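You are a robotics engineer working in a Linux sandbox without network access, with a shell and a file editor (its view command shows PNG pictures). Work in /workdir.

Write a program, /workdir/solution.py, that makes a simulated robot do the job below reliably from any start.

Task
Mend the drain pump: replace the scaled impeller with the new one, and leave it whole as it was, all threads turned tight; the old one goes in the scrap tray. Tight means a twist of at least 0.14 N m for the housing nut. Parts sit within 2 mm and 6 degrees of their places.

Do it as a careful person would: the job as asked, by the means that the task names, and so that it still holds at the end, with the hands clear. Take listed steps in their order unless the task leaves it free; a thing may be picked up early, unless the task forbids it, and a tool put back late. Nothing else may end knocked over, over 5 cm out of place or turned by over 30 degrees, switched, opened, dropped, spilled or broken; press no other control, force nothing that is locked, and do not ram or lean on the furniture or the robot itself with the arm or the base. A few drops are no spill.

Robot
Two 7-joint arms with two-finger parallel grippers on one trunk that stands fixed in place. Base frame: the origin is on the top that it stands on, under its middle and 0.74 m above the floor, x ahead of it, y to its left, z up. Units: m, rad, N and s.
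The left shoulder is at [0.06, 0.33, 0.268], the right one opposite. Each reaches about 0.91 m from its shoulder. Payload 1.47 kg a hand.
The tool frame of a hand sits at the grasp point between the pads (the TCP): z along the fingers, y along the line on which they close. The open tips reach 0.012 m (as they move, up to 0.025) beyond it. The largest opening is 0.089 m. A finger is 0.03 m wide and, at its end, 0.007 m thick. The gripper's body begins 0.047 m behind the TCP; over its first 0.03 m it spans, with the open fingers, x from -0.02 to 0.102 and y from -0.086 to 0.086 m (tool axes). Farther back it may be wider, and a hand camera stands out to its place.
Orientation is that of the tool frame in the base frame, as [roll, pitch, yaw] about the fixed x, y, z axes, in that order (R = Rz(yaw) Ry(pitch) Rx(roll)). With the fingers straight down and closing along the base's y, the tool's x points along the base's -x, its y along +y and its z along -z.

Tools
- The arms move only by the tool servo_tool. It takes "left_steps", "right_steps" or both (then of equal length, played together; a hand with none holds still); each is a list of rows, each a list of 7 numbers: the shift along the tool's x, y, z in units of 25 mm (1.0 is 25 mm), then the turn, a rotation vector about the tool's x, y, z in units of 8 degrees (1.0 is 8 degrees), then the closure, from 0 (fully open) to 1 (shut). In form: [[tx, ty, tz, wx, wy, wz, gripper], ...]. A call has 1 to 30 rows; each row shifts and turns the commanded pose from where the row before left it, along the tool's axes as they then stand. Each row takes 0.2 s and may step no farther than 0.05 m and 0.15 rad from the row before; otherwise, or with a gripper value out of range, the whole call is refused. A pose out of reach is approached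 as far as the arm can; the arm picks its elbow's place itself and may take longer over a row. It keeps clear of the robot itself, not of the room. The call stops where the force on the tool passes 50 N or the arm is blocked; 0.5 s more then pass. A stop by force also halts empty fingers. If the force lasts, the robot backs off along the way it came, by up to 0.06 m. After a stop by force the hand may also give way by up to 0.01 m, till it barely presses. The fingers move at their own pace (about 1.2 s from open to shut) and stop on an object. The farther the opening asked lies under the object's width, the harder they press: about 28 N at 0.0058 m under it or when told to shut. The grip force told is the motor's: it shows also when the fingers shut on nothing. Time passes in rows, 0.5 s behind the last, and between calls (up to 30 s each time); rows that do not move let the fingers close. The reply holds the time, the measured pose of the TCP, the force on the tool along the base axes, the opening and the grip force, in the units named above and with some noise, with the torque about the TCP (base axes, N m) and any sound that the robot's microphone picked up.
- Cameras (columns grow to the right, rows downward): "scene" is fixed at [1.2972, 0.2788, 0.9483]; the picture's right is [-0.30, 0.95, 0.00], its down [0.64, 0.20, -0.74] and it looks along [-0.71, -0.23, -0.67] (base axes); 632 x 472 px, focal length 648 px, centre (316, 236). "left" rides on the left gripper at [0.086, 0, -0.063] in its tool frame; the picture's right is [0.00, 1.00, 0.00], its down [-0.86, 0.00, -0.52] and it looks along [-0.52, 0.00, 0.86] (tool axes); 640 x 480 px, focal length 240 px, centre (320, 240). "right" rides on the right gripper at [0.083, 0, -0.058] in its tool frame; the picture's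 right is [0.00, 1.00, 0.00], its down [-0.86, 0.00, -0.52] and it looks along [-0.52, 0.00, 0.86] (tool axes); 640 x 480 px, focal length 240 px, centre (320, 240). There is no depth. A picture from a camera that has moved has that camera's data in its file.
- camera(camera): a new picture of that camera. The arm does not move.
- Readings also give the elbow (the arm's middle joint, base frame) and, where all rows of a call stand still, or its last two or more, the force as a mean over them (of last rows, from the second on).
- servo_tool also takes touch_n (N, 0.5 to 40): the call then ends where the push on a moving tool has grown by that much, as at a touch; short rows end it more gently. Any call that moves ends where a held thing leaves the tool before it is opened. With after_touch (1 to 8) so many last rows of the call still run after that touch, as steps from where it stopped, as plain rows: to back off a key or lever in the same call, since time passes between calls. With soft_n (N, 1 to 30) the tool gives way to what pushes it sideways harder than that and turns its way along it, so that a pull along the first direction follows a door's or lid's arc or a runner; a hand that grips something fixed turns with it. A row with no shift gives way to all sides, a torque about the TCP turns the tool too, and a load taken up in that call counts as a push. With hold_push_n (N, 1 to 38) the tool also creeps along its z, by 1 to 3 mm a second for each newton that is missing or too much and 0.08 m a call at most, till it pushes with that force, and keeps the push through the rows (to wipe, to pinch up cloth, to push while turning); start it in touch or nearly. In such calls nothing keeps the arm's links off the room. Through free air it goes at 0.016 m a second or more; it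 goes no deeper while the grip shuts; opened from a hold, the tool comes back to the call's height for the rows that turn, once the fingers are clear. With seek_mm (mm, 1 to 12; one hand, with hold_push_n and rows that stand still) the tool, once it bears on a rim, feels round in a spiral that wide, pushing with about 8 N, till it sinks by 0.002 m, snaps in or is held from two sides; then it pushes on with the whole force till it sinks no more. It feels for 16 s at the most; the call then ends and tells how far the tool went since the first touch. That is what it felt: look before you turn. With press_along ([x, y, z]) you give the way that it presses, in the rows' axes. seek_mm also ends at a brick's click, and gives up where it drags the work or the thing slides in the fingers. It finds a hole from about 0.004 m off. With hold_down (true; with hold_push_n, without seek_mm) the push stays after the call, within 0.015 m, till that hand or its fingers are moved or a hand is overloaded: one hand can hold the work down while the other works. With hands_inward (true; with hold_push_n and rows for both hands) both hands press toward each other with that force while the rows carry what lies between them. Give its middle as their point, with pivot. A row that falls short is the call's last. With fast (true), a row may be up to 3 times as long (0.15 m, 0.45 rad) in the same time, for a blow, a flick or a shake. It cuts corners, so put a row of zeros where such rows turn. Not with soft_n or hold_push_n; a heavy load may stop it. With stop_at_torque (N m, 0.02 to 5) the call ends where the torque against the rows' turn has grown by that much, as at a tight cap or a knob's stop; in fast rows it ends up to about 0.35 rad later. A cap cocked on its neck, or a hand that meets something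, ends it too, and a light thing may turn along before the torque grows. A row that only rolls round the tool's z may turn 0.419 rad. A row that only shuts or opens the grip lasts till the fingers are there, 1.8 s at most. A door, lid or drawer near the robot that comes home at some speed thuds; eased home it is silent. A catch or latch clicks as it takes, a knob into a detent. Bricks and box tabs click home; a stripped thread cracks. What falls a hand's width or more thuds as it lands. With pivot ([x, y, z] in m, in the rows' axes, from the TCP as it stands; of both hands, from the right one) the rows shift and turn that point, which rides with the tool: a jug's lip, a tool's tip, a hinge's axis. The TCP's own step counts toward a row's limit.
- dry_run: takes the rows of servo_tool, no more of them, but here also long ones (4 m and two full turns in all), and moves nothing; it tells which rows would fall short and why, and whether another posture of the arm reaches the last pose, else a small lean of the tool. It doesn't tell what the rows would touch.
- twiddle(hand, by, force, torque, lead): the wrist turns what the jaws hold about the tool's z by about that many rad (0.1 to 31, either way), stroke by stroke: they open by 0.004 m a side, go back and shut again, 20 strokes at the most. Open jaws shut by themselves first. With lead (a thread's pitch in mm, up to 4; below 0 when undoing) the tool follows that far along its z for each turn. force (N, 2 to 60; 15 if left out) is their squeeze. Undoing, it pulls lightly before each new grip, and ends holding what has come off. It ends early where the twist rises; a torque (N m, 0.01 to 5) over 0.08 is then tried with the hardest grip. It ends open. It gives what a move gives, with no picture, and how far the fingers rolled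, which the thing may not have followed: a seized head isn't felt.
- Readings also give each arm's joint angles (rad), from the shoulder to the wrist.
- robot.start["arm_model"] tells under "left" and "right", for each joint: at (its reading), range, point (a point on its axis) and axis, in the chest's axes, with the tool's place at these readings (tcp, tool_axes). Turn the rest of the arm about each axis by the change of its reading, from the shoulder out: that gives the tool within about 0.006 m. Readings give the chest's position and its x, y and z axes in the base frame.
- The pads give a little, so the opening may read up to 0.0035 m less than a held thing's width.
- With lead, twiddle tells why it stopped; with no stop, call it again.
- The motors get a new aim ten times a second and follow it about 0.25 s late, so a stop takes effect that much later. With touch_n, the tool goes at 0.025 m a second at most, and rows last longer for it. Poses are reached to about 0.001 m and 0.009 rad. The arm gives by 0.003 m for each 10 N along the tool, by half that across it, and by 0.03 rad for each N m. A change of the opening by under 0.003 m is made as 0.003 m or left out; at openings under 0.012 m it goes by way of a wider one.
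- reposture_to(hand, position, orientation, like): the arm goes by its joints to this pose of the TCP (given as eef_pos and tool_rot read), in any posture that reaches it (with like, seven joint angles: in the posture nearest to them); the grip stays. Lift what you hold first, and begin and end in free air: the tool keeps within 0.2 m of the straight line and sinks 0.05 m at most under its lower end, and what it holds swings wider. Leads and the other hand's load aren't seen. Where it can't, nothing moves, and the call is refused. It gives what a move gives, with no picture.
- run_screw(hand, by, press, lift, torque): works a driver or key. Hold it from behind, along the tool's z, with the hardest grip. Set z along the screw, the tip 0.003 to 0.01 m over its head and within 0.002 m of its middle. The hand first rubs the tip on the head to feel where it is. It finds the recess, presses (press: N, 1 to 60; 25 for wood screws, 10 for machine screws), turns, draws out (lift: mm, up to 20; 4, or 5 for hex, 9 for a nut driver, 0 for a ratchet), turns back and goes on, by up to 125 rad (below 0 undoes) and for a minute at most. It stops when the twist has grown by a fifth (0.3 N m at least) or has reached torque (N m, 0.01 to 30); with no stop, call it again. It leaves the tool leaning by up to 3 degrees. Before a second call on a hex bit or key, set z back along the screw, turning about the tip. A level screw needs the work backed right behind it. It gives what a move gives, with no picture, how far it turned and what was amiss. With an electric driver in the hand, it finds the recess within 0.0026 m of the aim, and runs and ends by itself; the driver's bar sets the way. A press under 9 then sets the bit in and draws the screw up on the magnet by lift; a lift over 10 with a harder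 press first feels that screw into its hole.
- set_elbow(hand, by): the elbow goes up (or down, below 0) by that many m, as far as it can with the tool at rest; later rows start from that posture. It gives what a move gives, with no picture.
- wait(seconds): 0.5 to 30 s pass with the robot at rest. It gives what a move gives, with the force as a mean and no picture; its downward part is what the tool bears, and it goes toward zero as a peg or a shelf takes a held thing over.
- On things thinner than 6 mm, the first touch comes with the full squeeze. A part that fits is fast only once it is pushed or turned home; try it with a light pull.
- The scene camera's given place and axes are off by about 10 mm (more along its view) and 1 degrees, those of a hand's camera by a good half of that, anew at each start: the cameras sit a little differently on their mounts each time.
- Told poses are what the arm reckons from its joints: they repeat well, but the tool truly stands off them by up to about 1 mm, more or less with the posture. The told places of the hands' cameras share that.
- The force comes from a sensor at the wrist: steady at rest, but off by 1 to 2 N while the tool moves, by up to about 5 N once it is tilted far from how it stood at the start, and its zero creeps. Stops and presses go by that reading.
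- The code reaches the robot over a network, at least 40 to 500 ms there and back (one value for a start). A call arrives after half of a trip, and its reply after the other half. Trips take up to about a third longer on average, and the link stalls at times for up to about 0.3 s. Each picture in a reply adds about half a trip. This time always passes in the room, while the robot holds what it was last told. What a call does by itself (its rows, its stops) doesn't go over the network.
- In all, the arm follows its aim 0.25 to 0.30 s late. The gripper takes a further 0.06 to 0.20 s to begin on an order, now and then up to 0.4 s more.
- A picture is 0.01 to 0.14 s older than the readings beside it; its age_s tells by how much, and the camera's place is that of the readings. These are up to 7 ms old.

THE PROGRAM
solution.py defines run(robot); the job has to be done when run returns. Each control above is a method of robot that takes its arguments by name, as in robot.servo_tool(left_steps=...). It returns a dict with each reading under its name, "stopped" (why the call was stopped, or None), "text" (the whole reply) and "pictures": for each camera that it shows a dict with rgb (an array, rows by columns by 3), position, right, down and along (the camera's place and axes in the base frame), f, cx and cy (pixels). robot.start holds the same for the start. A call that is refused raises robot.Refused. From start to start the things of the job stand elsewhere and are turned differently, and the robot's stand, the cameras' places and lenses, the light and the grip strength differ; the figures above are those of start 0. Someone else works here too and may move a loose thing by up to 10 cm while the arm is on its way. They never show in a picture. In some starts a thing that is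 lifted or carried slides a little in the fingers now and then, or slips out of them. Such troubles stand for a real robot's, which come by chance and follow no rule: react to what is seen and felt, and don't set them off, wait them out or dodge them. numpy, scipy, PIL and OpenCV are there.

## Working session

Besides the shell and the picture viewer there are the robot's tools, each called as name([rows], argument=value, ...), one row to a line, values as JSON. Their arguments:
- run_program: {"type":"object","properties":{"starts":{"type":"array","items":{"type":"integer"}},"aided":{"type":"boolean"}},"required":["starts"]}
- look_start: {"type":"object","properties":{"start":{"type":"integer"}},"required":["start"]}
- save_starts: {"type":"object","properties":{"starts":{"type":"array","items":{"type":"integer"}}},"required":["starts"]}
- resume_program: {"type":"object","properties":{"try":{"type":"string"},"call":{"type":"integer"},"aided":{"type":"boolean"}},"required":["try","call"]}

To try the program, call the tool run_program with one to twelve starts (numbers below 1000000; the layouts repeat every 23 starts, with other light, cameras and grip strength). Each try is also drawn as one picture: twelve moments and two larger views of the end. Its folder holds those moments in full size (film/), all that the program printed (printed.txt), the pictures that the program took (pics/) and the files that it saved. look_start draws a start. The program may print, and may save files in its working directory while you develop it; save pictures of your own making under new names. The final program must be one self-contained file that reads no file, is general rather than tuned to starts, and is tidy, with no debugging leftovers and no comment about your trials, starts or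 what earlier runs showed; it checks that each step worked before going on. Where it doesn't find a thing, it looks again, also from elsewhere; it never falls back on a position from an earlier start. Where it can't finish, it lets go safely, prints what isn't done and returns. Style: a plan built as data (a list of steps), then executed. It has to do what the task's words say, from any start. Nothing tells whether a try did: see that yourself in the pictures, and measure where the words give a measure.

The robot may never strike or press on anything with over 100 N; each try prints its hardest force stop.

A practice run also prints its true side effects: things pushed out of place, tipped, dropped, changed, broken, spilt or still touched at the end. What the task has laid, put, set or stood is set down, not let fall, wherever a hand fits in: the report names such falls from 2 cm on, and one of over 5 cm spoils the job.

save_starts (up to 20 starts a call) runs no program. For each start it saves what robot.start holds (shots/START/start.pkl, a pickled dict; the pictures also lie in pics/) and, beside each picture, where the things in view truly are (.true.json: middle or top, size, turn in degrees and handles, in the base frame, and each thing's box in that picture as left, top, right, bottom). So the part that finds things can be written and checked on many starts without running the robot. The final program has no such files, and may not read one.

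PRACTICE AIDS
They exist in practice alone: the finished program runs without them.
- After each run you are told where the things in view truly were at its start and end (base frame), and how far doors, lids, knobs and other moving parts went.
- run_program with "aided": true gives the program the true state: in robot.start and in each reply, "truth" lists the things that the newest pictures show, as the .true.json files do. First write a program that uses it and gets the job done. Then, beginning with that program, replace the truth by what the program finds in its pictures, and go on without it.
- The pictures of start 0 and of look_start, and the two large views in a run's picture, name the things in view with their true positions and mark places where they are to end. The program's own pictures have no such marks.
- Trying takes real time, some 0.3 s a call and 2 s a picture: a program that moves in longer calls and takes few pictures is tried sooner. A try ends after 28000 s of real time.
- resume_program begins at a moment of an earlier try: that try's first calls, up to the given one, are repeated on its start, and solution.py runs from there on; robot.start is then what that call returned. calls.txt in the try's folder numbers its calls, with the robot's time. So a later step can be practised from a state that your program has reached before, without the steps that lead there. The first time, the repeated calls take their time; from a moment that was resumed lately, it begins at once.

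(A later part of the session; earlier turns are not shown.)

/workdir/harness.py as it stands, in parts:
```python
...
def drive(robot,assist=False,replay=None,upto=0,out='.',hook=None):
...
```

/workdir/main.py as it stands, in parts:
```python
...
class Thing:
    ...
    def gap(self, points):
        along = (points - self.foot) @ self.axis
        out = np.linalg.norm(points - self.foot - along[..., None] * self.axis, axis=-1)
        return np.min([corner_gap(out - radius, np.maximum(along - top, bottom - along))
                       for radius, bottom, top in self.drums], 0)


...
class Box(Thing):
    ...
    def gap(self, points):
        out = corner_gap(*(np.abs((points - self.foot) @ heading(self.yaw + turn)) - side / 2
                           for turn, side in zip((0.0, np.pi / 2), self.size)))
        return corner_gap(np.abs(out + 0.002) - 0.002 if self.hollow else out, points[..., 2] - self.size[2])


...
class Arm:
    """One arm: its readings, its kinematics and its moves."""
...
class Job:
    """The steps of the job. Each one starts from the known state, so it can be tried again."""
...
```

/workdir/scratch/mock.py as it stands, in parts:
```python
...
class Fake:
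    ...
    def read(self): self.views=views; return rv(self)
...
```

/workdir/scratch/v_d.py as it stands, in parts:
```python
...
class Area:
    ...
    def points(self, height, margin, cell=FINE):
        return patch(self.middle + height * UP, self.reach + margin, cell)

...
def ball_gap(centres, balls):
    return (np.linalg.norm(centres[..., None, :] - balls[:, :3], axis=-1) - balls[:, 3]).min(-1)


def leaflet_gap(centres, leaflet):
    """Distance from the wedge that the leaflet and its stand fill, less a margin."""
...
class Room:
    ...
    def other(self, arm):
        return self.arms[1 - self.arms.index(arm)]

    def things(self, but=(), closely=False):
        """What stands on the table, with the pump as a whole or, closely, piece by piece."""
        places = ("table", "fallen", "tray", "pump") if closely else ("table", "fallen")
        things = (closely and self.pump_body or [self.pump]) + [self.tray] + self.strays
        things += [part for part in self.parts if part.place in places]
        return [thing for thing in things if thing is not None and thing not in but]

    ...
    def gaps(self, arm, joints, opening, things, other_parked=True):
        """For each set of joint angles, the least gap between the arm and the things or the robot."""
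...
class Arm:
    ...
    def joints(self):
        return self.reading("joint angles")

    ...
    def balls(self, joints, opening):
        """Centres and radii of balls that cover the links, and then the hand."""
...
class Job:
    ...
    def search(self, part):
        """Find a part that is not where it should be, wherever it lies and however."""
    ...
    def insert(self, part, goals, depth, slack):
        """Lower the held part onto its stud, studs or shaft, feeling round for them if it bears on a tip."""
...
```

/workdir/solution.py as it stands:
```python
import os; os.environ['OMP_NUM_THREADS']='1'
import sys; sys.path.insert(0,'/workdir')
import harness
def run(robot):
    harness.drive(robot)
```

run_program(starts=[693,1071,1018,1082,1044,1069,1087,1035,1037,1022], aided=true)

```text
start 693: the program ran to its end; ended at 1521 s after 669 calls; force stops 0; side effects: dp nut0 on the floor; picture: runs/047_start693/film.png
truly, at the start (base frame, m): new impeller middle [0.083, -0.114, 0.013], turned -89.0 degrees; pump housing middle [0.076, 0.155, 0.085], turned 90.0 degrees; housing nut middle [0.019, 0.155, 0.08], turned 90.0 degrees; housing nut middle [0.094, 0.11, 0.08], turned 90.0 degrees; housing nut middle [0.094, 0.2, 0.08], turned 90.0 degrees; scaled impeller middle [0.07, 0.155, 0.073], turned 90.0 degrees
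truly, at the end (base frame, m): new impeller middle [0.07, 0.155, 0.073], turned -150.0 degrees; pump housing middle [0.076, 0.154, 0.085], turned 90.0 degrees; housing nut middle [0.184, -0.04, 0.015], turned 97.0 degrees; housing nut middle [0.197, 0.272, 0.015], turned 104.0 degrees; scaled impeller middle [0.049, 0.522, 0.017], turned -120.0 degrees; scrap tray top [0.049, 0.522, 0.004], turned 110.0 degrees
[257 t552 lay the second nut aside]   the second nut slipped out of the fingers
[270 t579 lay the second nut aside]   ~found second nut table lean 0 true 0 at [124, 119, 15] err [0.1, -0.8, -0.5]
[433 t981 screw the first nut on tight]   the first nut slipped out of the fingers
[439 t992 screw the first nut on tight]   ~not at [ 0.159 -0.016  0.028] true (array([ 0.184, -0.04 ,  0.015]), 0)
[443 t999 screw the first nut on tight]   ~not at [ 0.173 -0.008  0.028] true (array([ 0.184, -0.04 ,  0.015]), 0)
[448 t1008 screw the first nut on tight]   ~not at [0.202 0.058 0.028] true (array([ 0.184, -0.04 ,  0.015]), 0)
[464 t1041 screw the first nut on tight]   ~not at [0.157 0.208 0.028] true (array([0.197, 0.272, 0.015]), 0)
[485 t1087 screw the first nut on tight]   ~not at [ 0.238 -0.027  0.012] true (array([ 0.184, -0.04 ,  0.015]), 0)
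[489 t1093 screw the first nut on tight]   ~not at [0.128 0.035 0.012] true (array([ 0.184, -0.04 ,  0.015]), 0)
[494 t1101 screw the first nut on tight]   ~not at [0.189 0.109 0.012] true (array([ 0.184, -0.04 ,  0.015]), 0)
[498 t1107 screw the first nut on tight]   ~not at [ 0.085 -0.01   0.012] true (array([ 0.184, -0.04 ,  0.015]), 0)
[570 t1276 screw the first nut on tight]   ~not at [-0.14  -0.244  0.012] true (array([ 0.184, -0.04 ,  0.015]), 0)
[664 t1510 screw the first nut on tight]   the first nut cannot be found
[668 t1521 screw the first nut on tight] Not done: screw the first nut on tight; screw the second nut on tight; screw the third nut on tight; take the hands away
end t 1521.0 calls 668 cpu 105

start 1071: the program ran to its end; ended at 1428 s after 647 calls; force stops 0; side effects: none; picture: runs/047_start1071/film.png
truly, at the start (base frame, m): new impeller middle [0.191, -0.014, 0.013], turned -115.0 degrees; pump housing middle [0.124, -0.155, 0.085], turned -90.0 degrees; housing nut middle [0.181, -0.155, 0.08], turned -90.0 degrees; housing nut middle [0.106, -0.11, 0.08], turned -90.0 degrees; housing nut middle [0.106, -0.2, 0.08], turned -90.0 degrees; scrap tray top [0.2, -0.428, 0.004], turned -85.0 degrees; leaflet middle [0.445, -0.285, 0.133], turned -110.0 degrees; scrap tray middle [0.2, -0.428, 0.013], turned -85.0 degrees
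truly, at the end (base frame, m): pump housing middle [0.125, -0.155, 0.085], turned -90.0 degrees; housing nut middle [0.181, -0.155, 0.08], turned -165.0 degrees; housing nut middle [0.106, -0.11, 0.08], turned 179.0 degrees; housing nut middle [0.106, -0.2, 0.08], turned 24.0 degrees; scaled impeller middle [0.2, -0.421, 0.017], turned 61.0 degrees; scrap tray top [0.2, -0.428, 0.004], turned -85.0 degrees; leaflet middle [0.509, 1.01, 0.133], turned -90.0 degrees
[647 t1428 take the hands away] The pump is mended.
end t 1428.0 calls 647 cpu 15

start 1018: the program ran to its end; ended at 1226 s after 456 calls; force stops 0; side effects: none; picture: runs/047_start1018/film.png
truly, at the start (base frame, m): new impeller middle [0.211, -0.172, 0.013], turned -145.0 degrees; pump housing middle [0.176, 0.155, 0.085], turned 90.0 degrees; housing nut middle [0.119, 0.155, 0.08], turned 90.0 degrees; housing nut middle [0.194, 0.11, 0.08], turned 90.0 degrees; housing nut middle [0.194, 0.2, 0.08], turned 90.0 degrees; scrap tray top [0.035, 0.167, 0.004], turned 90.0 degrees
truly, at the end (base frame, m): pump housing middle [0.175, 0.155, 0.085], turned 90.0 degrees; housing nut middle [0.119, 0.155, 0.08], turned 38.0 degrees; housing nut middle [0.194, 0.11, 0.08], turned -24.0 degrees; housing nut middle [0.194, 0.2, 0.08], turned 1.0 degrees; scaled impeller middle [0.033, 0.165, 0.017], turned -106.0 degrees; scrap tray top [0.035, 0.167, 0.004], turned 90.0 degrees
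[456 t1226 take the hands away] The pump is mended.
end t 1225.8 calls 456 cpu 19

start 1082: the program ran to its end; ended at 1464 s after 740 calls; force stops 0; side effects: none; picture: runs/047_start1082/film.png
truly, at the start (base frame, m): new impeller middle [0.167, -0.082, 0.013], turned -46.0 degrees; pump housing middle [0.176, 0.205, 0.085], turned 90.0 degrees; housing nut middle [0.119, 0.205, 0.08], turned 90.0 degrees; housing nut middle [0.194, 0.16, 0.08], turned 90.0 degrees; scrap tray top [0.14, 0.539, 0.004], turned 129.0 degrees; scrap tray middle [0.14, 0.539, 0.013], turned 129.0 degrees
truly, at the end (base frame, m): new impeller middle [0.169, 0.205, 0.073], turned -30.0 degrees; pump housing middle [0.176, 0.206, 0.085], turned 90.0 degrees; housing nut middle [0.119, 0.205, 0.08], turned -7.0 degrees; housing nut middle [0.194, 0.16, 0.08], turned -3.0 degrees; housing nut middle [0.194, 0.25, 0.08], turned 92.0 degrees; scaled impeller middle [0.139, 0.537, 0.017], turned 120.0 degrees; scrap tray top [0.14, 0.539, 0.004], turned 129.0 degrees
[613 t1210 screw the third nut on tight]   the third nut slipped out of the fingers
[622 t1225 screw the third nut on tight]   ~found third nut table lean 0 true 0 at [57, -281, 15] err [0.6, -0.4, -0.5]
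[630 t1240 screw the third nut on tight]   the third nut slipped out of the fingers
[639 t1254 screw the third nut on tight]   ~found third nut table lean 0 true 0 at [50, -231, 15] err [0.8, -0.4, -0.5]
[740 t1464 take the hands away] The pump is mended.
end t 1463.5 calls 740 cpu 25

start 1044: the program ran to its end; ended at 1066 s after 487 calls; force stops 0; side effects: none; picture: runs/047_start1044/film.png
truly, at the start (base frame, m): new impeller middle [0.171, -0.243, 0.013], turned 7.0 degrees; pump housing middle [0.126, 0.105, 0.085], turned 90.0 degrees; housing nut middle [0.069, 0.105, 0.08], turned 90.0 degrees; housing nut middle [0.144, 0.06, 0.08], turned 90.0 degrees; housing nut middle [0.144, 0.15, 0.08], turned 90.0 degrees; scrap tray top [0.185, 0.457, 0.004], turned 53.0 degrees; scrap tray middle [0.185, 0.457, 0.013], turned 53.0 degrees
truly, at the end (base frame, m): new impeller middle [0.12, 0.105, 0.073], turned 88.0 degrees; pump housing middle [0.126, 0.105, 0.085], turned 90.0 degrees; housing nut middle [0.069, 0.105, 0.08], turned 131.0 degrees; housing nut middle [0.144, 0.06, 0.08], turned 120.0 degrees; housing nut middle [0.144, 0.15, 0.08], turned -13.0 degrees; scaled impeller middle [0.185, 0.457, 0.017], turned -172.0 degrees; scrap tray top [0.185, 0.457, 0.004], turned 53.0 degrees
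[487 t1066 take the hands away] The pump is mended.
end t 1065.6 calls 487 cpu 17

start 1069: the program ran to its end; ended at 1062 s after 452 calls; force stops 0; side effects: none; picture: runs/047_start1069/film.png
truly, at the start (base frame, m): new impeller middle [0.157, -0.15, 0.013], turned 9.0 degrees; pump housing middle [0.176, 0.155, 0.085], turned 90.0 degrees; housing nut middle [0.119, 0.155, 0.08], turned 90.0 degrees; housing nut middle [0.194, 0.11, 0.08], turned 90.0 degrees; housing nut middle [0.194, 0.2, 0.08], turned 90.0 degrees; scrap tray top [0.256, 0.464, 0.004], turned 74.0 degrees; scrap tray middle [0.256, 0.464, 0.013], turned 74.0 degrees
truly, at the end (base frame, m): new impeller middle [0.171, 0.155, 0.073], turned 90.0 degrees; pump housing middle [0.176, 0.155, 0.085], turned 90.0 degrees; housing nut middle [0.119, 0.155, 0.08], turned 32.0 degrees; housing nut middle [0.194, 0.11, 0.08], turned 98.0 degrees; housing nut middle [0.194, 0.2, 0.08], turned -6.0 degrees; scaled impeller middle [0.257, 0.462, 0.017], turned -150.0 degrees; scrap tray top [0.256, 0.464, 0.004], turned 74.0 degrees
[237 t557 set the new impeller on the shaft]   the new impeller is not where it was
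[246 t572 set the new impeller on the shaft]   ~found new impeller table lean 0 true 0 at [143, 80, 13] err [0.8, 0.9, 0.0]
[452 t1062 take the hands away] The pump is mended.
end t 1061.6 calls 452 cpu 19

start 1087: the program ran to its end; ended at 1097 s after 500 calls; force stops 0; side effects: none; picture: runs/047_start1087/film.png
truly, at the start (base frame, m): new impeller middle [0.211, -0.172, 0.013], turned -145.0 degrees; pump housing middle [0.176, 0.155, 0.085], turned 90.0 degrees; housing nut middle [0.119, 0.155, 0.08], turned 90.0 degrees; housing nut middle [0.194, 0.11, 0.08], turned 90.0 degrees; housing nut middle [0.194, 0.2, 0.08], turned 90.0 degrees; scrap tray top [0.035, 0.167, 0.004], turned 90.0 degrees
truly, at the end (base frame, m): new impeller middle [0.17, 0.155, 0.073], turned -29.0 degrees; pump housing middle [0.177, 0.155, 0.085], turned 90.0 degrees; housing nut middle [0.119, 0.155, 0.08], turned 106.0 degrees; housing nut middle [0.194, 0.11, 0.08], turned -139.0 degrees; housing nut middle [0.194, 0.2, 0.08], turned -19.0 degrees; scaled impeller middle [0.036, 0.167, 0.017], turned 74.0 degrees; scrap tray top [0.035, 0.167, 0.004], turned 90.0 degrees
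[412 t895 screw the third nut on tight]   the third nut is not where it was
[420 t909 screw the third nut on tight]   ~found third nut fallen lean 84 true 79 at [-19, -165, 10] err [0.9, -1.0, 0.5]
[441 t962 screw the third nut on tight]   ~found third nut table lean 0 true 0 at [83, -122, 15] err [0.2, -0.0, -0.5]
[500 t1097 take the hands away] The pump is mended.
end t 1096.8 calls 500 cpu 25

start 1035: the program ran to its end; ended at 1223 s after 531 calls; force stops 0; side effects: none; picture: runs/047_start1035/film.png
truly, at the start (base frame, m): new impeller middle [0.275, -0.155, 0.013], turned -63.0 degrees; pump housing middle [0.375, 0.056, 0.085], turned 45.0 degrees; housing nut middle [0.335, 0.096, 0.08], turned 45.0 degrees; housing nut middle [0.356, 0.011, 0.08], turned 45.0 degrees; housing nut middle [0.42, 0.075, 0.08], turned 45.0 degrees; scrap tray top [0.505, 0.244, 0.004], turned 84.0 degrees; leaflet middle [0.243, 0.262, 0.133], turned 45.0 degrees; scrap tray middle [0.505, 0.244, 0.013], turned 84.0 degrees
truly, at the end (base frame, m): new impeller middle [0.372, 0.06, 0.073], turned -77.0 degrees; pump housing middle [0.376, 0.056, 0.085], turned 45.0 degrees; housing nut middle [0.335, 0.096, 0.08], turned -96.0 degrees; housing nut middle [0.356, 0.011, 0.08], turned 124.0 degrees; housing nut middle [0.42, 0.075, 0.08], turned -62.0 degrees; scaled impeller middle [0.503, 0.243, 0.017], turned -90.0 degrees; scrap tray top [0.505, 0.244, 0.004], turned 84.0 degrees
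[168 t408 lay the third nut aside]   the third nut slipped out of the fingers
[178 t426 lay the third nut aside]   ~found third nut fallen lean 84 true 78 at [-6, -105, 10] err [0.9, 0.5, 0.5]
[198 t466 lay the third nut aside]   ~found third nut fallen lean 84 true 78 at [38, -159, 10] err [-0.4, 1.6, 0.5]
[219 t519 lay the third nut aside]   ~found third nut table lean 0 true 0 at [39, -147, 15] err [0.3, 0.3, -0.5]
[531 t1223 take the hands away] The pump is mended.
end t 1222.6 calls 531 cpu 28

start 1037: the program ran to its end; ended at 1083 s after 457 calls; force stops 0; side effects: none; picture: runs/047_start1037/film.png
truly, at the start (base frame, m): new impeller middle [0.251, -0.063, 0.013], turned -160.0 degrees; pump housing middle [0.375, 0.056, 0.085], turned 45.0 degrees; housing nut middle [0.335, 0.096, 0.08], turned 45.0 degrees; housing nut middle [0.356, 0.011, 0.08], turned 45.0 degrees; housing nut middle [0.42, 0.075, 0.08], turned 45.0 degrees; scaled impeller middle [0.371, 0.06, 0.073], turned 45.0 degrees; scrap tray top [0.513, 0.172, 0.004], turned -57.0 degrees; leaflet middle [0.226, 0.242, 0.133], turned 47.0 degrees; scrap tray middle [0.513, 0.172, 0.013], turned -57.0 degrees
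truly, at the end (base frame, m): pump housing middle [0.375, 0.056, 0.085], turned 45.0 degrees; housing nut middle [0.335, 0.096, 0.08], turned 61.0 degrees; housing nut middle [0.356, 0.011, 0.08], turned -64.0 degrees; housing nut middle [0.42, 0.075, 0.08], turned -79.0 degrees; scaled impeller middle [0.513, 0.171, 0.017], turned 45.0 degrees; scrap tray top [0.513, 0.172, 0.004], turned -57.0 degrees
[221 t525 set the housing on the studs]   the housing slipped out of the fingers
[229 t539 set the housing on the studs]   ~found housing fallen lean 5 true 6 at [-23, -138, 30] err [-0.6, -0.7, -1.1]
[247 t580 set the housing on the studs]   ~found housing table lean 0 true 0 at [-30, -184, 25] err [-1.7, -1.5, 0.0]
[457 t1082 take the hands away] The pump is mended.
end t 1082.5 calls 457 cpu 20

start 1022: the program ran to its end; ended at 1000 s after 453 calls; force stops 0; side effects: none; picture: runs/047_start1022/film.png
truly, at the start (base frame, m): new impeller middle [0.081, -0.119, 0.013], turned 38.0 degrees; pump housing middle [0.375, 0.056, 0.085], turned 45.0 degrees; housing nut middle [0.335, 0.096, 0.08], turned 45.0 degrees; housing nut middle [0.356, 0.011, 0.08], turned 45.0 degrees; housing nut middle [0.42, 0.075, 0.08], turned 45.0 degrees; scrap tray top [0.529, 0.383, 0.004], turned 19.0 degrees; leaflet middle [0.212, 0.232, 0.133], turned 45.0 degrees; scrap tray middle [0.529, 0.383, 0.013], turned 19.0 degrees
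truly, at the end (base frame, m): new impeller middle [0.371, 0.06, 0.073], turned 165.0 degrees; pump housing middle [0.375, 0.056, 0.085], turned 45.0 degrees; housing nut middle [0.335, 0.096, 0.08], turned -75.0 degrees; housing nut middle [0.356, 0.011, 0.08], turned 148.0 degrees; housing nut middle [0.42, 0.075, 0.08], turned -47.0 degrees; scaled impeller middle [0.529, 0.383, 0.017], turned 105.0 degrees; scrap tray top [0.529, 0.383, 0.004], turned 19.0 degrees
[453 t1000 take the hands away] The pump is mended.
end t 999.9 calls 453 cpu 16
```

```bash
cd /workdir && cp scratch/v_d.py solution.py; grep -n "##" runs/047_start693/log.txt | sed -n 1,20p | cut -c1-120; L=$(grep -n "first nut slipped" runs/047_start693/log.txt | cut -d: -f1); sed -n "$((L-14)),$((L+3))p" runs/047_start693/log.txt | cut -c1-290; grep -c MISS runs/047_*/log.txt
```

```text
1:## survey the table
29:## measure the pump
66:## unscrew the first nut
102:## lay the first nut aside
156:## unscrew the second nut
311:## lay the second nut aside
313:##   the second nut slipped out of the fingers
329:##   ~found second nut table lean 0 true 0 at [124, 119, 15] err [0.1, -0.8, -0.5]
346:## unscrew the third nut
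378:## lay the third nut aside
388:## lift the housing off and lay it aside
403:## put the scaled impeller in the scrap tray
465:## set the new impeller on the shaft
491:## set the housing on the studs
511:## screw the first nut on tight
525:##   the first nut slipped out of the fingers
532:##   ~not at [ 0.159 -0.016  0.028] true (array([ 0.184, -0.04 ,  0.015]), 0)
537:##   ~not at [ 0.173 -0.008  0.028] true (array([ 0.184, -0.04 ,  0.015]), 0)
543:##   ~not at [0.202 0.058 0.028] true (array([ 0.184, -0.04 ,  0.015]), 0)
560:##   ~not at [0.157 0.208 0.028] true (array([0.197, 0.272, 0.015]), 0)
## screw the first nut on tight
425 t965 r servo 1r dz0.0 roll0.00 g0.63  p [0.0711, 0.1538, 0.1725] q [1.39, 0.11, 0.17, 2.07, -0.02, 0.96, 1.59] F [0.0, -0.1, 0.1] Tz 0.0 w 0.0332 0.0   
426 t968 r repos like[1.3, 0.39, -0.0, 1.79, 0.0, 0.96, 0.38]  p [0.2084, 0.2121, 0.1396] q [1.28, 0.39, 0.03, 1.78, -0.02, 0.97, 0.39] F [0.1, -0.3, 0.3] Tz -0.01 w 0.0332 0.1   
427 t969 r servo 3r dz39.5 roll0.00 g0.63  p [0.2082, 0.2117, 0.1006] q [1.27, 0.45, 0.04, 1.82, -0.03, 0.87, 0.4] F [0.0, 0.0, 0.1] Tz -0.01 w 0.0332 0.0   
428 camera right
  LOC first nut table 0.015 err ([0.0, -0.8, -0.5], '') off [0.9, -0.1, 0.5] tilt 0 
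429 t971 r servo 2r dz-0.0 roll-0.00 g0.63  p [0.2093, 0.2117, 0.1008] q [1.27, 0.45, 0.04, 1.82, -0.03, 0.87, 0.39] F [-0.1, -0.2, 0.2] Tz -0.01 w 0.0332 0.1   
430 t974 r servo 3r dz55.0 roll-0.00 g0.63 {'touch_n': 6} p [0.209, 0.2112, 0.045] q [1.27, 0.55, 0.04, 1.85, -0.04, 0.75, 0.4] F [0.0, -0.1, 0.3] Tz 0.01 w 0.0332 0.2   
431 t976 r servo 1r dz0.0 roll0.00 g1.00  p [0.209, 0.2113, 0.0452] q [1.27, 0.55, 0.04, 1.85, -0.04, 0.75, 0.4] F [0.2, 0.1, 0.5] Tz 0.01 w 0.022 28.3   
432 t978 r servo 2r dz-20.0 roll-0.00 g1.00 {'touch_n': 20} p [0.2093, 0.2114, 0.0656] q [1.26, 0.51, 0.04, 1.84, -0.04, 0.79, 0.4] F [0.1, -0.2, -0.2] Tz 0.0 w 0.022 27.7   HELD [-0.5, -0.2, -0.1] tilt 1
  SKIM False
  SKIM False
  SKIM False
433 t981 r servo 11r dz-294.5 roll-0.00 g1.00  p [0.2089, 0.2114, 0.3596] q [1.23, 0.33, 0.09, 1.24, -0.03, 1.57, 0.4] F [0.1, -0.2, 0.0] Tz -0.01 w 0.0 21.4 !row 11: the held thing left the tool {'heard': 'thud, thud'} HELD [42.0, -47.8, 313.6] tilt 0
##   the first nut slipped out of the fingers
434 t983 r repos like[1.32, 0.18, -0.0, 1.9, 0.0, 1.06, 0.28]  p [0.1861, 0.1718, 0.1999] q [1.32, 0.18, 0.0, 1.9, 0.0, 1.06, 0.27] F [0.1, -0.6, 0.0] Tz -0.01 w 0.0 20.7  {'heard': 'thud, thud, thud'} 
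435 camera right
436 t988 r repos like[1.23, 0.37, -0.0, 1.63, 0.0, 1.13, -1.92]  p [0.2532, 0.2111, 0.1999] q [1.16, 0.37, 0.08, 1.64, -0.03, 1.13, -1.89] F [0.1, -0.3, 0.1] Tz 0.0 w 0.0 20.8   
runs/047_start1018/log.txt:0
runs/047_start1022/log.txt:2
runs/047_start1035/log.txt:0
runs/047_start1037/log.txt:1
runs/047_start1044/log.txt:0
runs/047_start1069/log.txt:0
runs/047_start1071/log.txt:0
runs/047_start1082/log.txt:1
runs/047_start1087/log.txt:0
runs/047_start693/log.txt:0
```

View /workdir/runs/047_start693/film.png

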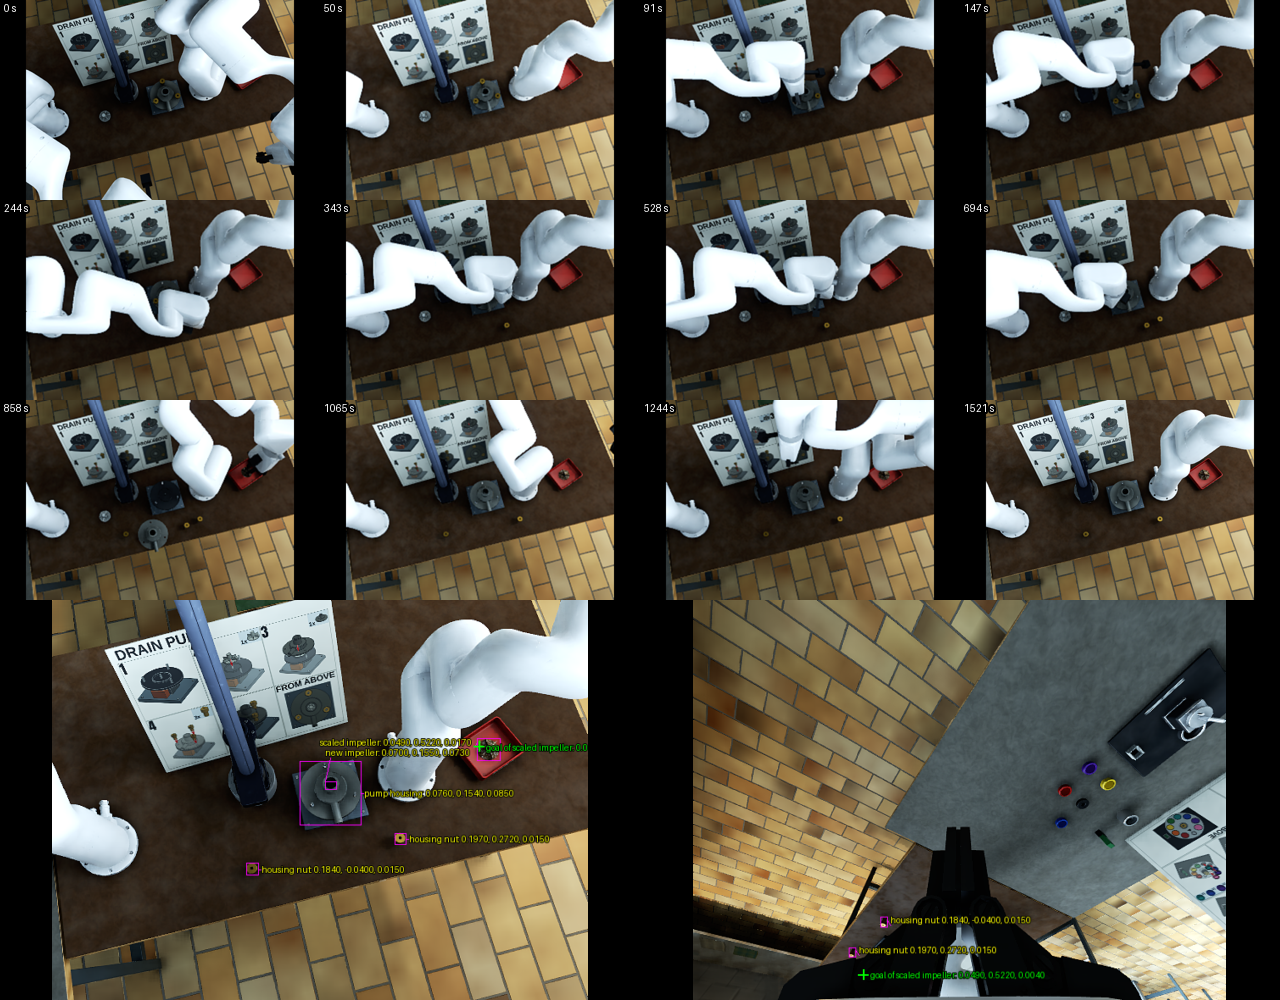

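```bash
cd /workdir && python3 - <<'E'
import glob,re
for f in sorted(glob.glob('runs/0[34][0-9]_*/log.txt')):
    L=open(f).read().split('\n'); title='';out=[];n=0
    for i,l in enumerate(L):
        if l.startswith('## ') and not l.startswith('##  '): title=l[3:]
        if 'SKIM True' in l: n+=1
        if 'SKIM False' in l and 'SKIM' not in L[i+1]:
            j=i+1; zs=[]
            while j<len(L) and 'SKIM' not in L[j] and not L[j].startswith('##') and j<i+10:
                m=re.search(r' p \[.*?, .*?, (.*?)\]',L[j])
                if m: zs.append(float(m.group(1)))
                if 'touch_n' in L[j]: break
                j+=1
            nxt=any('SKIM True' in x for x in L[i+1:j+1])
            if not nxt: out.append(f"{title[:22]} z{max(zs or [0]):.2f}")
    s=int(f.split('start')[1].split('/')[0])
    if out: print(f[5:-8],'layout',s%23,n,out)
E
grep -h MISS runs/047_*/log.txt; sed -n 102,156p runs/047_start693/log.txt | uniq -c | cut -c1-200
```

```text
030_start207 layout 0 13 ['screw the first nut on z0.10']
030_start208 layout 1 2 ['lay the first nut asid z0.18']
030_start210 layout 3 9 ['lay the first nut asid z0.25', 'lay the third nut asid z0.10', 'put the scaled impelle z0.00', 'put the scaled impelle z0.10', 'screw the first nut on z0.18']
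030_start211 layout 4 6 ['lay the third nut asid z0.40', 'put the scaled impelle z0.10', 'set the new impeller o z0.11', 'screw the first nut on z0.40', 'screw the third nut on z0.40']
030_start215 layout 8 11 ['lay the third nut asid z0.12', 'set the new impeller o z0.12', 'screw the first nut on z0.22', 'screw the third nut on z0.40']
030_start216 layout 9 2 ['lay the first nut asid z0.00', 'lay the first nut asid z0.20']
030_start219 layout 12 7 ['lay the first nut asid z0.10']
030_start220 layout 13 10 ['lay the second nut asi z0.24']
031_start303 layout 4 11 ['set the new impeller o z0.07', 'screw the first nut on z0.36']
031_start307 layout 8 11 ['screw the first nut on z0.22']
040_start488 layout 5 27 ['lay the second nut asi z0.40']
040_start491 layout 8 16 ['set the new impeller o z0.08']
040_start498 layout 15 17 ['lay the third nut asid z0.06', 'lay the third nut asid z0.06']
047_start693 layout 3 8 ['screw the first nut on z0.36']
  LOC new impeller pump 0.003 err ([-0.3, 2.5, 0.0], -1.0) off [-0.3, -1.3, 0.0] tilt 0 MISS
  LOC first nut table 0.015 err ([-1.2, 1.9, -0.5], '') off [0.8, -1.1, 0.5] tilt 0 MISS
  LOC housing fallen 0.006 err ([-1.7, -1.5, 0.0], 0.7) off [1.1, 1.2, 0.0] tilt 0 MISS
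  LOC new impeller pump 0.003 err ([2.0, 0.8, 0.0], 0.0) off [-2.2, -1.0, 0.0] tilt 0 MISS
      1 ## lay the first nut aside
     45   SKIM False
      1 97 t244 r servo 22r dz60.7 roll1.44 g1.00  p [0.2077, 0.2121, 0.0692] q [1.31, 0.5, -0.01, 1.84, 0.01, 0.8, -1.32] F [0.0, -0.3, -0.3] Tz 0.01 w 0.0212 27.5   HELD [-1.0, 0.5, 0.7] tilt 0
      1 98 t246 r servo 2r dz9.0 roll-0.00 g1.00  p [0.2079, 0.2127, 0.0604] q [1.31, 0.52, -0.01, 1.85, 0.0, 0.78, -1.32] F [-0.1, -0.1, -0.3] Tz 0.0 w 0.0212 28.0   HELD [-1.1, -0.1, -0.1] tilt 0
      1   SKIM True
      1 99 t249 r servo 20r dz27.2 roll0.00 g1.00 {'touch_n': 3.5} p [0.2079, 0.2122, 0.0404] q [1.31, 0.56, -0.0, 1.85, 0.0, 0.73, -1.32] F [0.1, 0.1, 0.4] Tz 0.0 w 0.0212 27.9 !row 15: the force on 
      1 100 t251 r servo 1r dz0.0 roll0.00 g0.63  p [0.2079, 0.2122, 0.0403] q [1.31, 0.56, -0.0, 1.85, 0.0, 0.73, -1.32] F [0.0, 0.0, 0.2] Tz 0.01 w 0.0332 0.1   
      1 101 t252 r servo 3r dz-55.0 roll0.00 g0.63  p [0.208, 0.2122, 0.096] q [1.3, 0.46, 0.01, 1.83, -0.0, 0.86, -1.31] F [-0.1, -0.2, 0.1] Tz 0.0 w 0.0332 0.1   
      1 102 camera right
      1   MATCH 0.62 0.011 [0.2081 0.2121 0.0145]
      1 ## unscrew the second nut
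```

```bash
cd /workdir && cat > scratch/sk.py <<'E'
import sys,os,pickle; sys.path.insert(0,'/workdir')
import harness, numpy as np
run=sys.argv[1]; upto=int(sys.argv[2]); n0=int(sys.argv[3])
def hook(M,r):
    fo=M.Arm.follow
    def f2(arm,points,axes):
        j=fo(arm,points,axes)
        if r.n>=n0:
            print('from',arm.joints.round(2),'to',points[-1].round(3),'top',points[:,2].max().round(3),len(points))
            if j is None: print('   wrist')
            else:
                th=arm.room.things(closely=True); g=arm.room.gaps(arm,j,arm.opening,th); print('   end',j[-1].round(2),'gaps',(g*1e3).round().astype(int))
                i=np.argmin(g); c,rad=arm.balls(j[[i]],arm.opening); o=arm.room.other(arm); oc,orad=o.balls(o.parking[None],M.WIDEST)
                for name,d in [('pole',M.ball_gap(c,M.POLE)),('leaf',M.leaflet_gap(c,arm.room.leaflet)),('obase',o.base.gap(c)),('oarm',M.ball_gap(c,np.c_[oc[0],orad+M.ARM_MARGIN]))]+[(t.name,t.gap(c)) for t in th]:
                    d=d[0]-rad
                    if d.min()<0.006: print('     ',name,'ball',np.argmin(d),d.min().round(3))
        return j
    M.Arm.follow=f2
    ca=M.Job.carry
    def c2(job,arm,goals,back):
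        if r.n>=n0: print('goals',len(goals),goals[0].joints.round(2),job.room.gaps(arm,goals[0].joints[None],arm.opening,job.room.things(closely=True)))
        return ca(job,arm,goals,back)
    M.Job.carry=c2
os.makedirs('/tmp/rep',exist_ok=True)
M,r=harness.drive(None,replay=f'/workdir/runs/{run}/log.pkl',upto=upto,out='/tmp/rep',hook=hook)
E
python3 scratch/sk.py 047_start693 433 432 | cut -c1-220; python3 scratch/sk.py 047_start693 97 96 | cut -c1-200 | head -40
```

```text
[257 t552 lay the second nut aside]   the second nut slipped out of the fingers
[270 t579 lay the second nut aside]   ~found second nut table lean 0 true 0 at [124, 119, 15] err [0.1, -0.8, -0.5]
goals 1 [1.66 0.21 0.   2.14 0.   0.79 0.  ] [-0.014]
from [ 1.26  0.51  0.04  1.84 -0.04  0.79  0.4 ] to [0.019 0.154 0.147] top 0.168 21
   end [ 1.4   0.15  0.26  2.1  -0.05  0.89  0.04] gaps [ 38  40  40  32  25  19  16  14  12  10   3  -3  -8 -11 -13 -13 -12  -8  -3   3  10]
      obase ball 14 -0.013
from [ 1.26  0.51  0.04  1.84 -0.04  0.79  0.4 ] to [0.019 0.154 0.14 ] top 0.165 31
   end [ 1.4   0.17  0.26  2.11 -0.06  0.87  0.04] gaps [ 38  38  40  37  33  30  25  20  20  19  16  14   8   2  -3  -8 -13 -16 -19 -21 -23 -23 -22 -20 -18 -15 -11  -6  -1   4  10]
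      obase ball 14 -0.023
from [ 1.26  0.51  0.04  1.84 -0.04  0.79  0.4 ] to [0.019 0.154 0.138] top 0.159 41
   end [ 1.4   0.17  0.26  2.12 -0.06  0.86  0.04] gaps [ 38  37  37  37  33  29  26  22  19  17  15  13  11  10   9   3  -2  -7 -11 -16 -20 -23 -26 -29 -31 -32 -33 -33 -32 -31 -29 -27 -24 -21 -17 -13  -9  -5   0   5  10
      obase ball 14 -0.033
[433 t981 screw the first nut on tight]   the first nut slipped out of the fingers
replay ended 
end t 981.2 calls 433 cpu 35
goals 33 [1.3  0.56 0.   1.85 0.   0.73 0.52] [0.0483]
from [ 1.38  0.18  0.29  2.12 -0.06  0.85 -2.35] to [0.208 0.212 0.069] top 0.162 35
   end [ 1.48  0.51 -0.2   1.84  0.14  0.8   0.43] gaps [ 18  19  17  15  14  12  10  10  10  10  10  11  12  14  15  11   2  -5 -11 -15 -16 -15 -12  -7   0   9  18  20  25  29  34  39  45  48  51]
      obase ball 14 -0.016
from [ 1.38  0.18  0.29  2.12 -0.06  0.85 -2.35] to [0.208 0.212 0.069] top 0.159 35
   end [ 1.5   0.51 -0.22  1.84  0.15  0.8   0.42] gaps [ 16  15  17  16  15  13  11  10   9   9  10  10  11  12  11   1  -9 -17 -24 -28 -30 -29 -25 -19 -11  -1  10  21  27  31  36  39  42  46  51]
      obase ball 14 -0.03
from [ 1.38  0.18  0.29  2.12 -0.06  0.85 -2.35] to [0.208 0.212 0.069] top 0.147 41
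   end [ 1.52  0.52 -0.25  1.84  0.17  0.81  0.41] gaps [ 14  14  14  12  11  10  10  10  10   9   5   2   0  -1  -2  -1   0  -2 -11 -20 -28 -35 -40 -43 -44 -42 -38 -31 -24 -15  -5   5  16  26  27  30
      obase ball 14 -0.044
from [ 1.38  0.18  0.29  2.12 -0.06  0.85 -2.35] to [0.208 0.212 0.069] top 0.162 38
   end [ 1.51  0.51 -0.23  1.84  0.16  0.8   0.68] gaps [ 17  19  18  16  15  13  11  10  10  10  10  10  11  12  14  15   6  -2  -8 -13 -16 -17 -16 -12  -6   1   9  16  18  20  24  30  35  40  43  46
      obase ball 14 -0.017
from [ 1.38  0.18  0.29  2.12 -0.06  0.85 -2.35] to [0.208 0.212 0.069] top 0.159 38
   end [ 1.53  0.52 -0.25  1.84  0.17  0.81  0.67] gaps [ 16  15  16  15  14  13  12  10  10   9   9  10  11  12  14   6  -4 -13 -20 -26 -30 -31 -30 -25 -19 -11  -1   9  20  23  27  30  32  35  39  43
      obase ball 14 -0.031
from [ 1.38  0.18  0.29  2.12 -0.06  0.85 -2.35] to [0.208 0.212 0.069] top 0.147 41
   end [ 1.55  0.52 -0.28  1.84  0.19  0.81  0.65] gaps [ 14  14  14  13  11  10  10  10  10   9   5   2   1   0   0   1   0 -10 -19 -28 -35 -41 -45 -45 -43 -38 -31 -22 -13  -2   8  19  20  21  24  27
      obase ball 14 -0.045
from [ 1.38  0.18  0.29  2.12 -0.06  0.85 -2.35] to [0.208 0.212 0.069] top 0.162 40
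   end [ 1.53  0.52 -0.26  1.84  0.18  0.81  0.93] gaps [ 16  18  18  17  16  13  11  10  10  10  10  10  10  11  12  14   6  -2  -8 -14 -17 -18 -17 -13  -7   0   8  16  18  18  20  24  29  34  38  41
      obase ball 14 -0.018
from [ 1.38  0.18  0.29  2.12 -0.06  0.85 -2.35] to [0.208 0.212 0.069] top 0.159 40
   end [ 1.56  0.52 -0.28  1.84  0.19  0.81  0.91] gaps [ 16  15  17  16  14  14  12  11  10   9   9  10  10  12  13   6  -3 -12 -20 -26 -31 -32 -31 -27 -21 -13  -4   7  17  23  23  25  27  29  32  36
      obase ball 14 -0.032
from [ 1.38  0.18  0.29  2.12 -0.06  0.85 -2.35] to [0.208 0.212 0.069] top 0.147 41
   end [ 1.58  0.52 -0.31  1.84  0.21  0.81  0.9 ] gaps [ 14  14  14  13  11  10  10  10  10   8   5   3   1   1   2   3  -8 -18 -27 -35 -41 -45 -46 -44 -38 -31 -22 -11  -1  11  13  14  16  19  22  27
      obase ball 14 -0.046
from [ 1.38  0.18  0.29  2.12 -0.06  0.85 -2.35] to [0.208 0.212 0.069] top 0.162 43
   end [ 1.51  0.51 -0.22  1.84  0.15  0.8   0.42] gaps [ 16  17  18  16  15  14  12  11  10  10  10  10  10  10  11  12  13  15  10   3  -3  -9 -13 -16 -17 -17 -15 -12  -7  -1   5  13  16  18  21  26
      obase ball 14 -0.017
from [ 1.38  0.18  0.29  2.12 -0.06  0.85 -2.35] to [0.208 0.212 0.069] top 0.162 43
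   end [ 1.51  0.51 -0.22  1.84  0.15  0.8   0.42] gaps [ 16  16  17  18  17  16  14  14  13  12  12  11  11  11  11  11  12  13   8   0  -7 -13 -19 -23 -25 -26 -24 -22 -17 -11  -4   4  12  16  19  24
      obase ball 14 -0.026
from [ 1.38  0.18  0.29  2.12 -0.06  0.85 -2.35] to [0.208 0.212 0.069] top 0.156 43
   end [ 1.51  0.51 -0.23  1.84  0.16  0.8   0.42] gaps [ 14  14  15  14  13  12  14  14  14  12  13  12   9   8   7   7   8   9   8  -1  -9 -16 -23 -28 -32 -33 -33 -31 -27 -21 -13  -5   4  13  19  22
      obase ball 14 -0.033
from [ 1.38  0.18  0.29  2.12 -0.06  0.85 -2.35] to [0.208 0.212 0.069] top 0.162 43
   end [ 1.48  0.51 -0.19  1.84  0.13  0.8   0.43] gaps [ 17  19  19  17  16  14  12  11  10  10  10  10  10  10  11  12  15  15  15   8   1  -5 -11 -15 -18 -19 -18 -16 -13  -7  -1   6  14  19  22  26
      obase ball 14 -0.019
```

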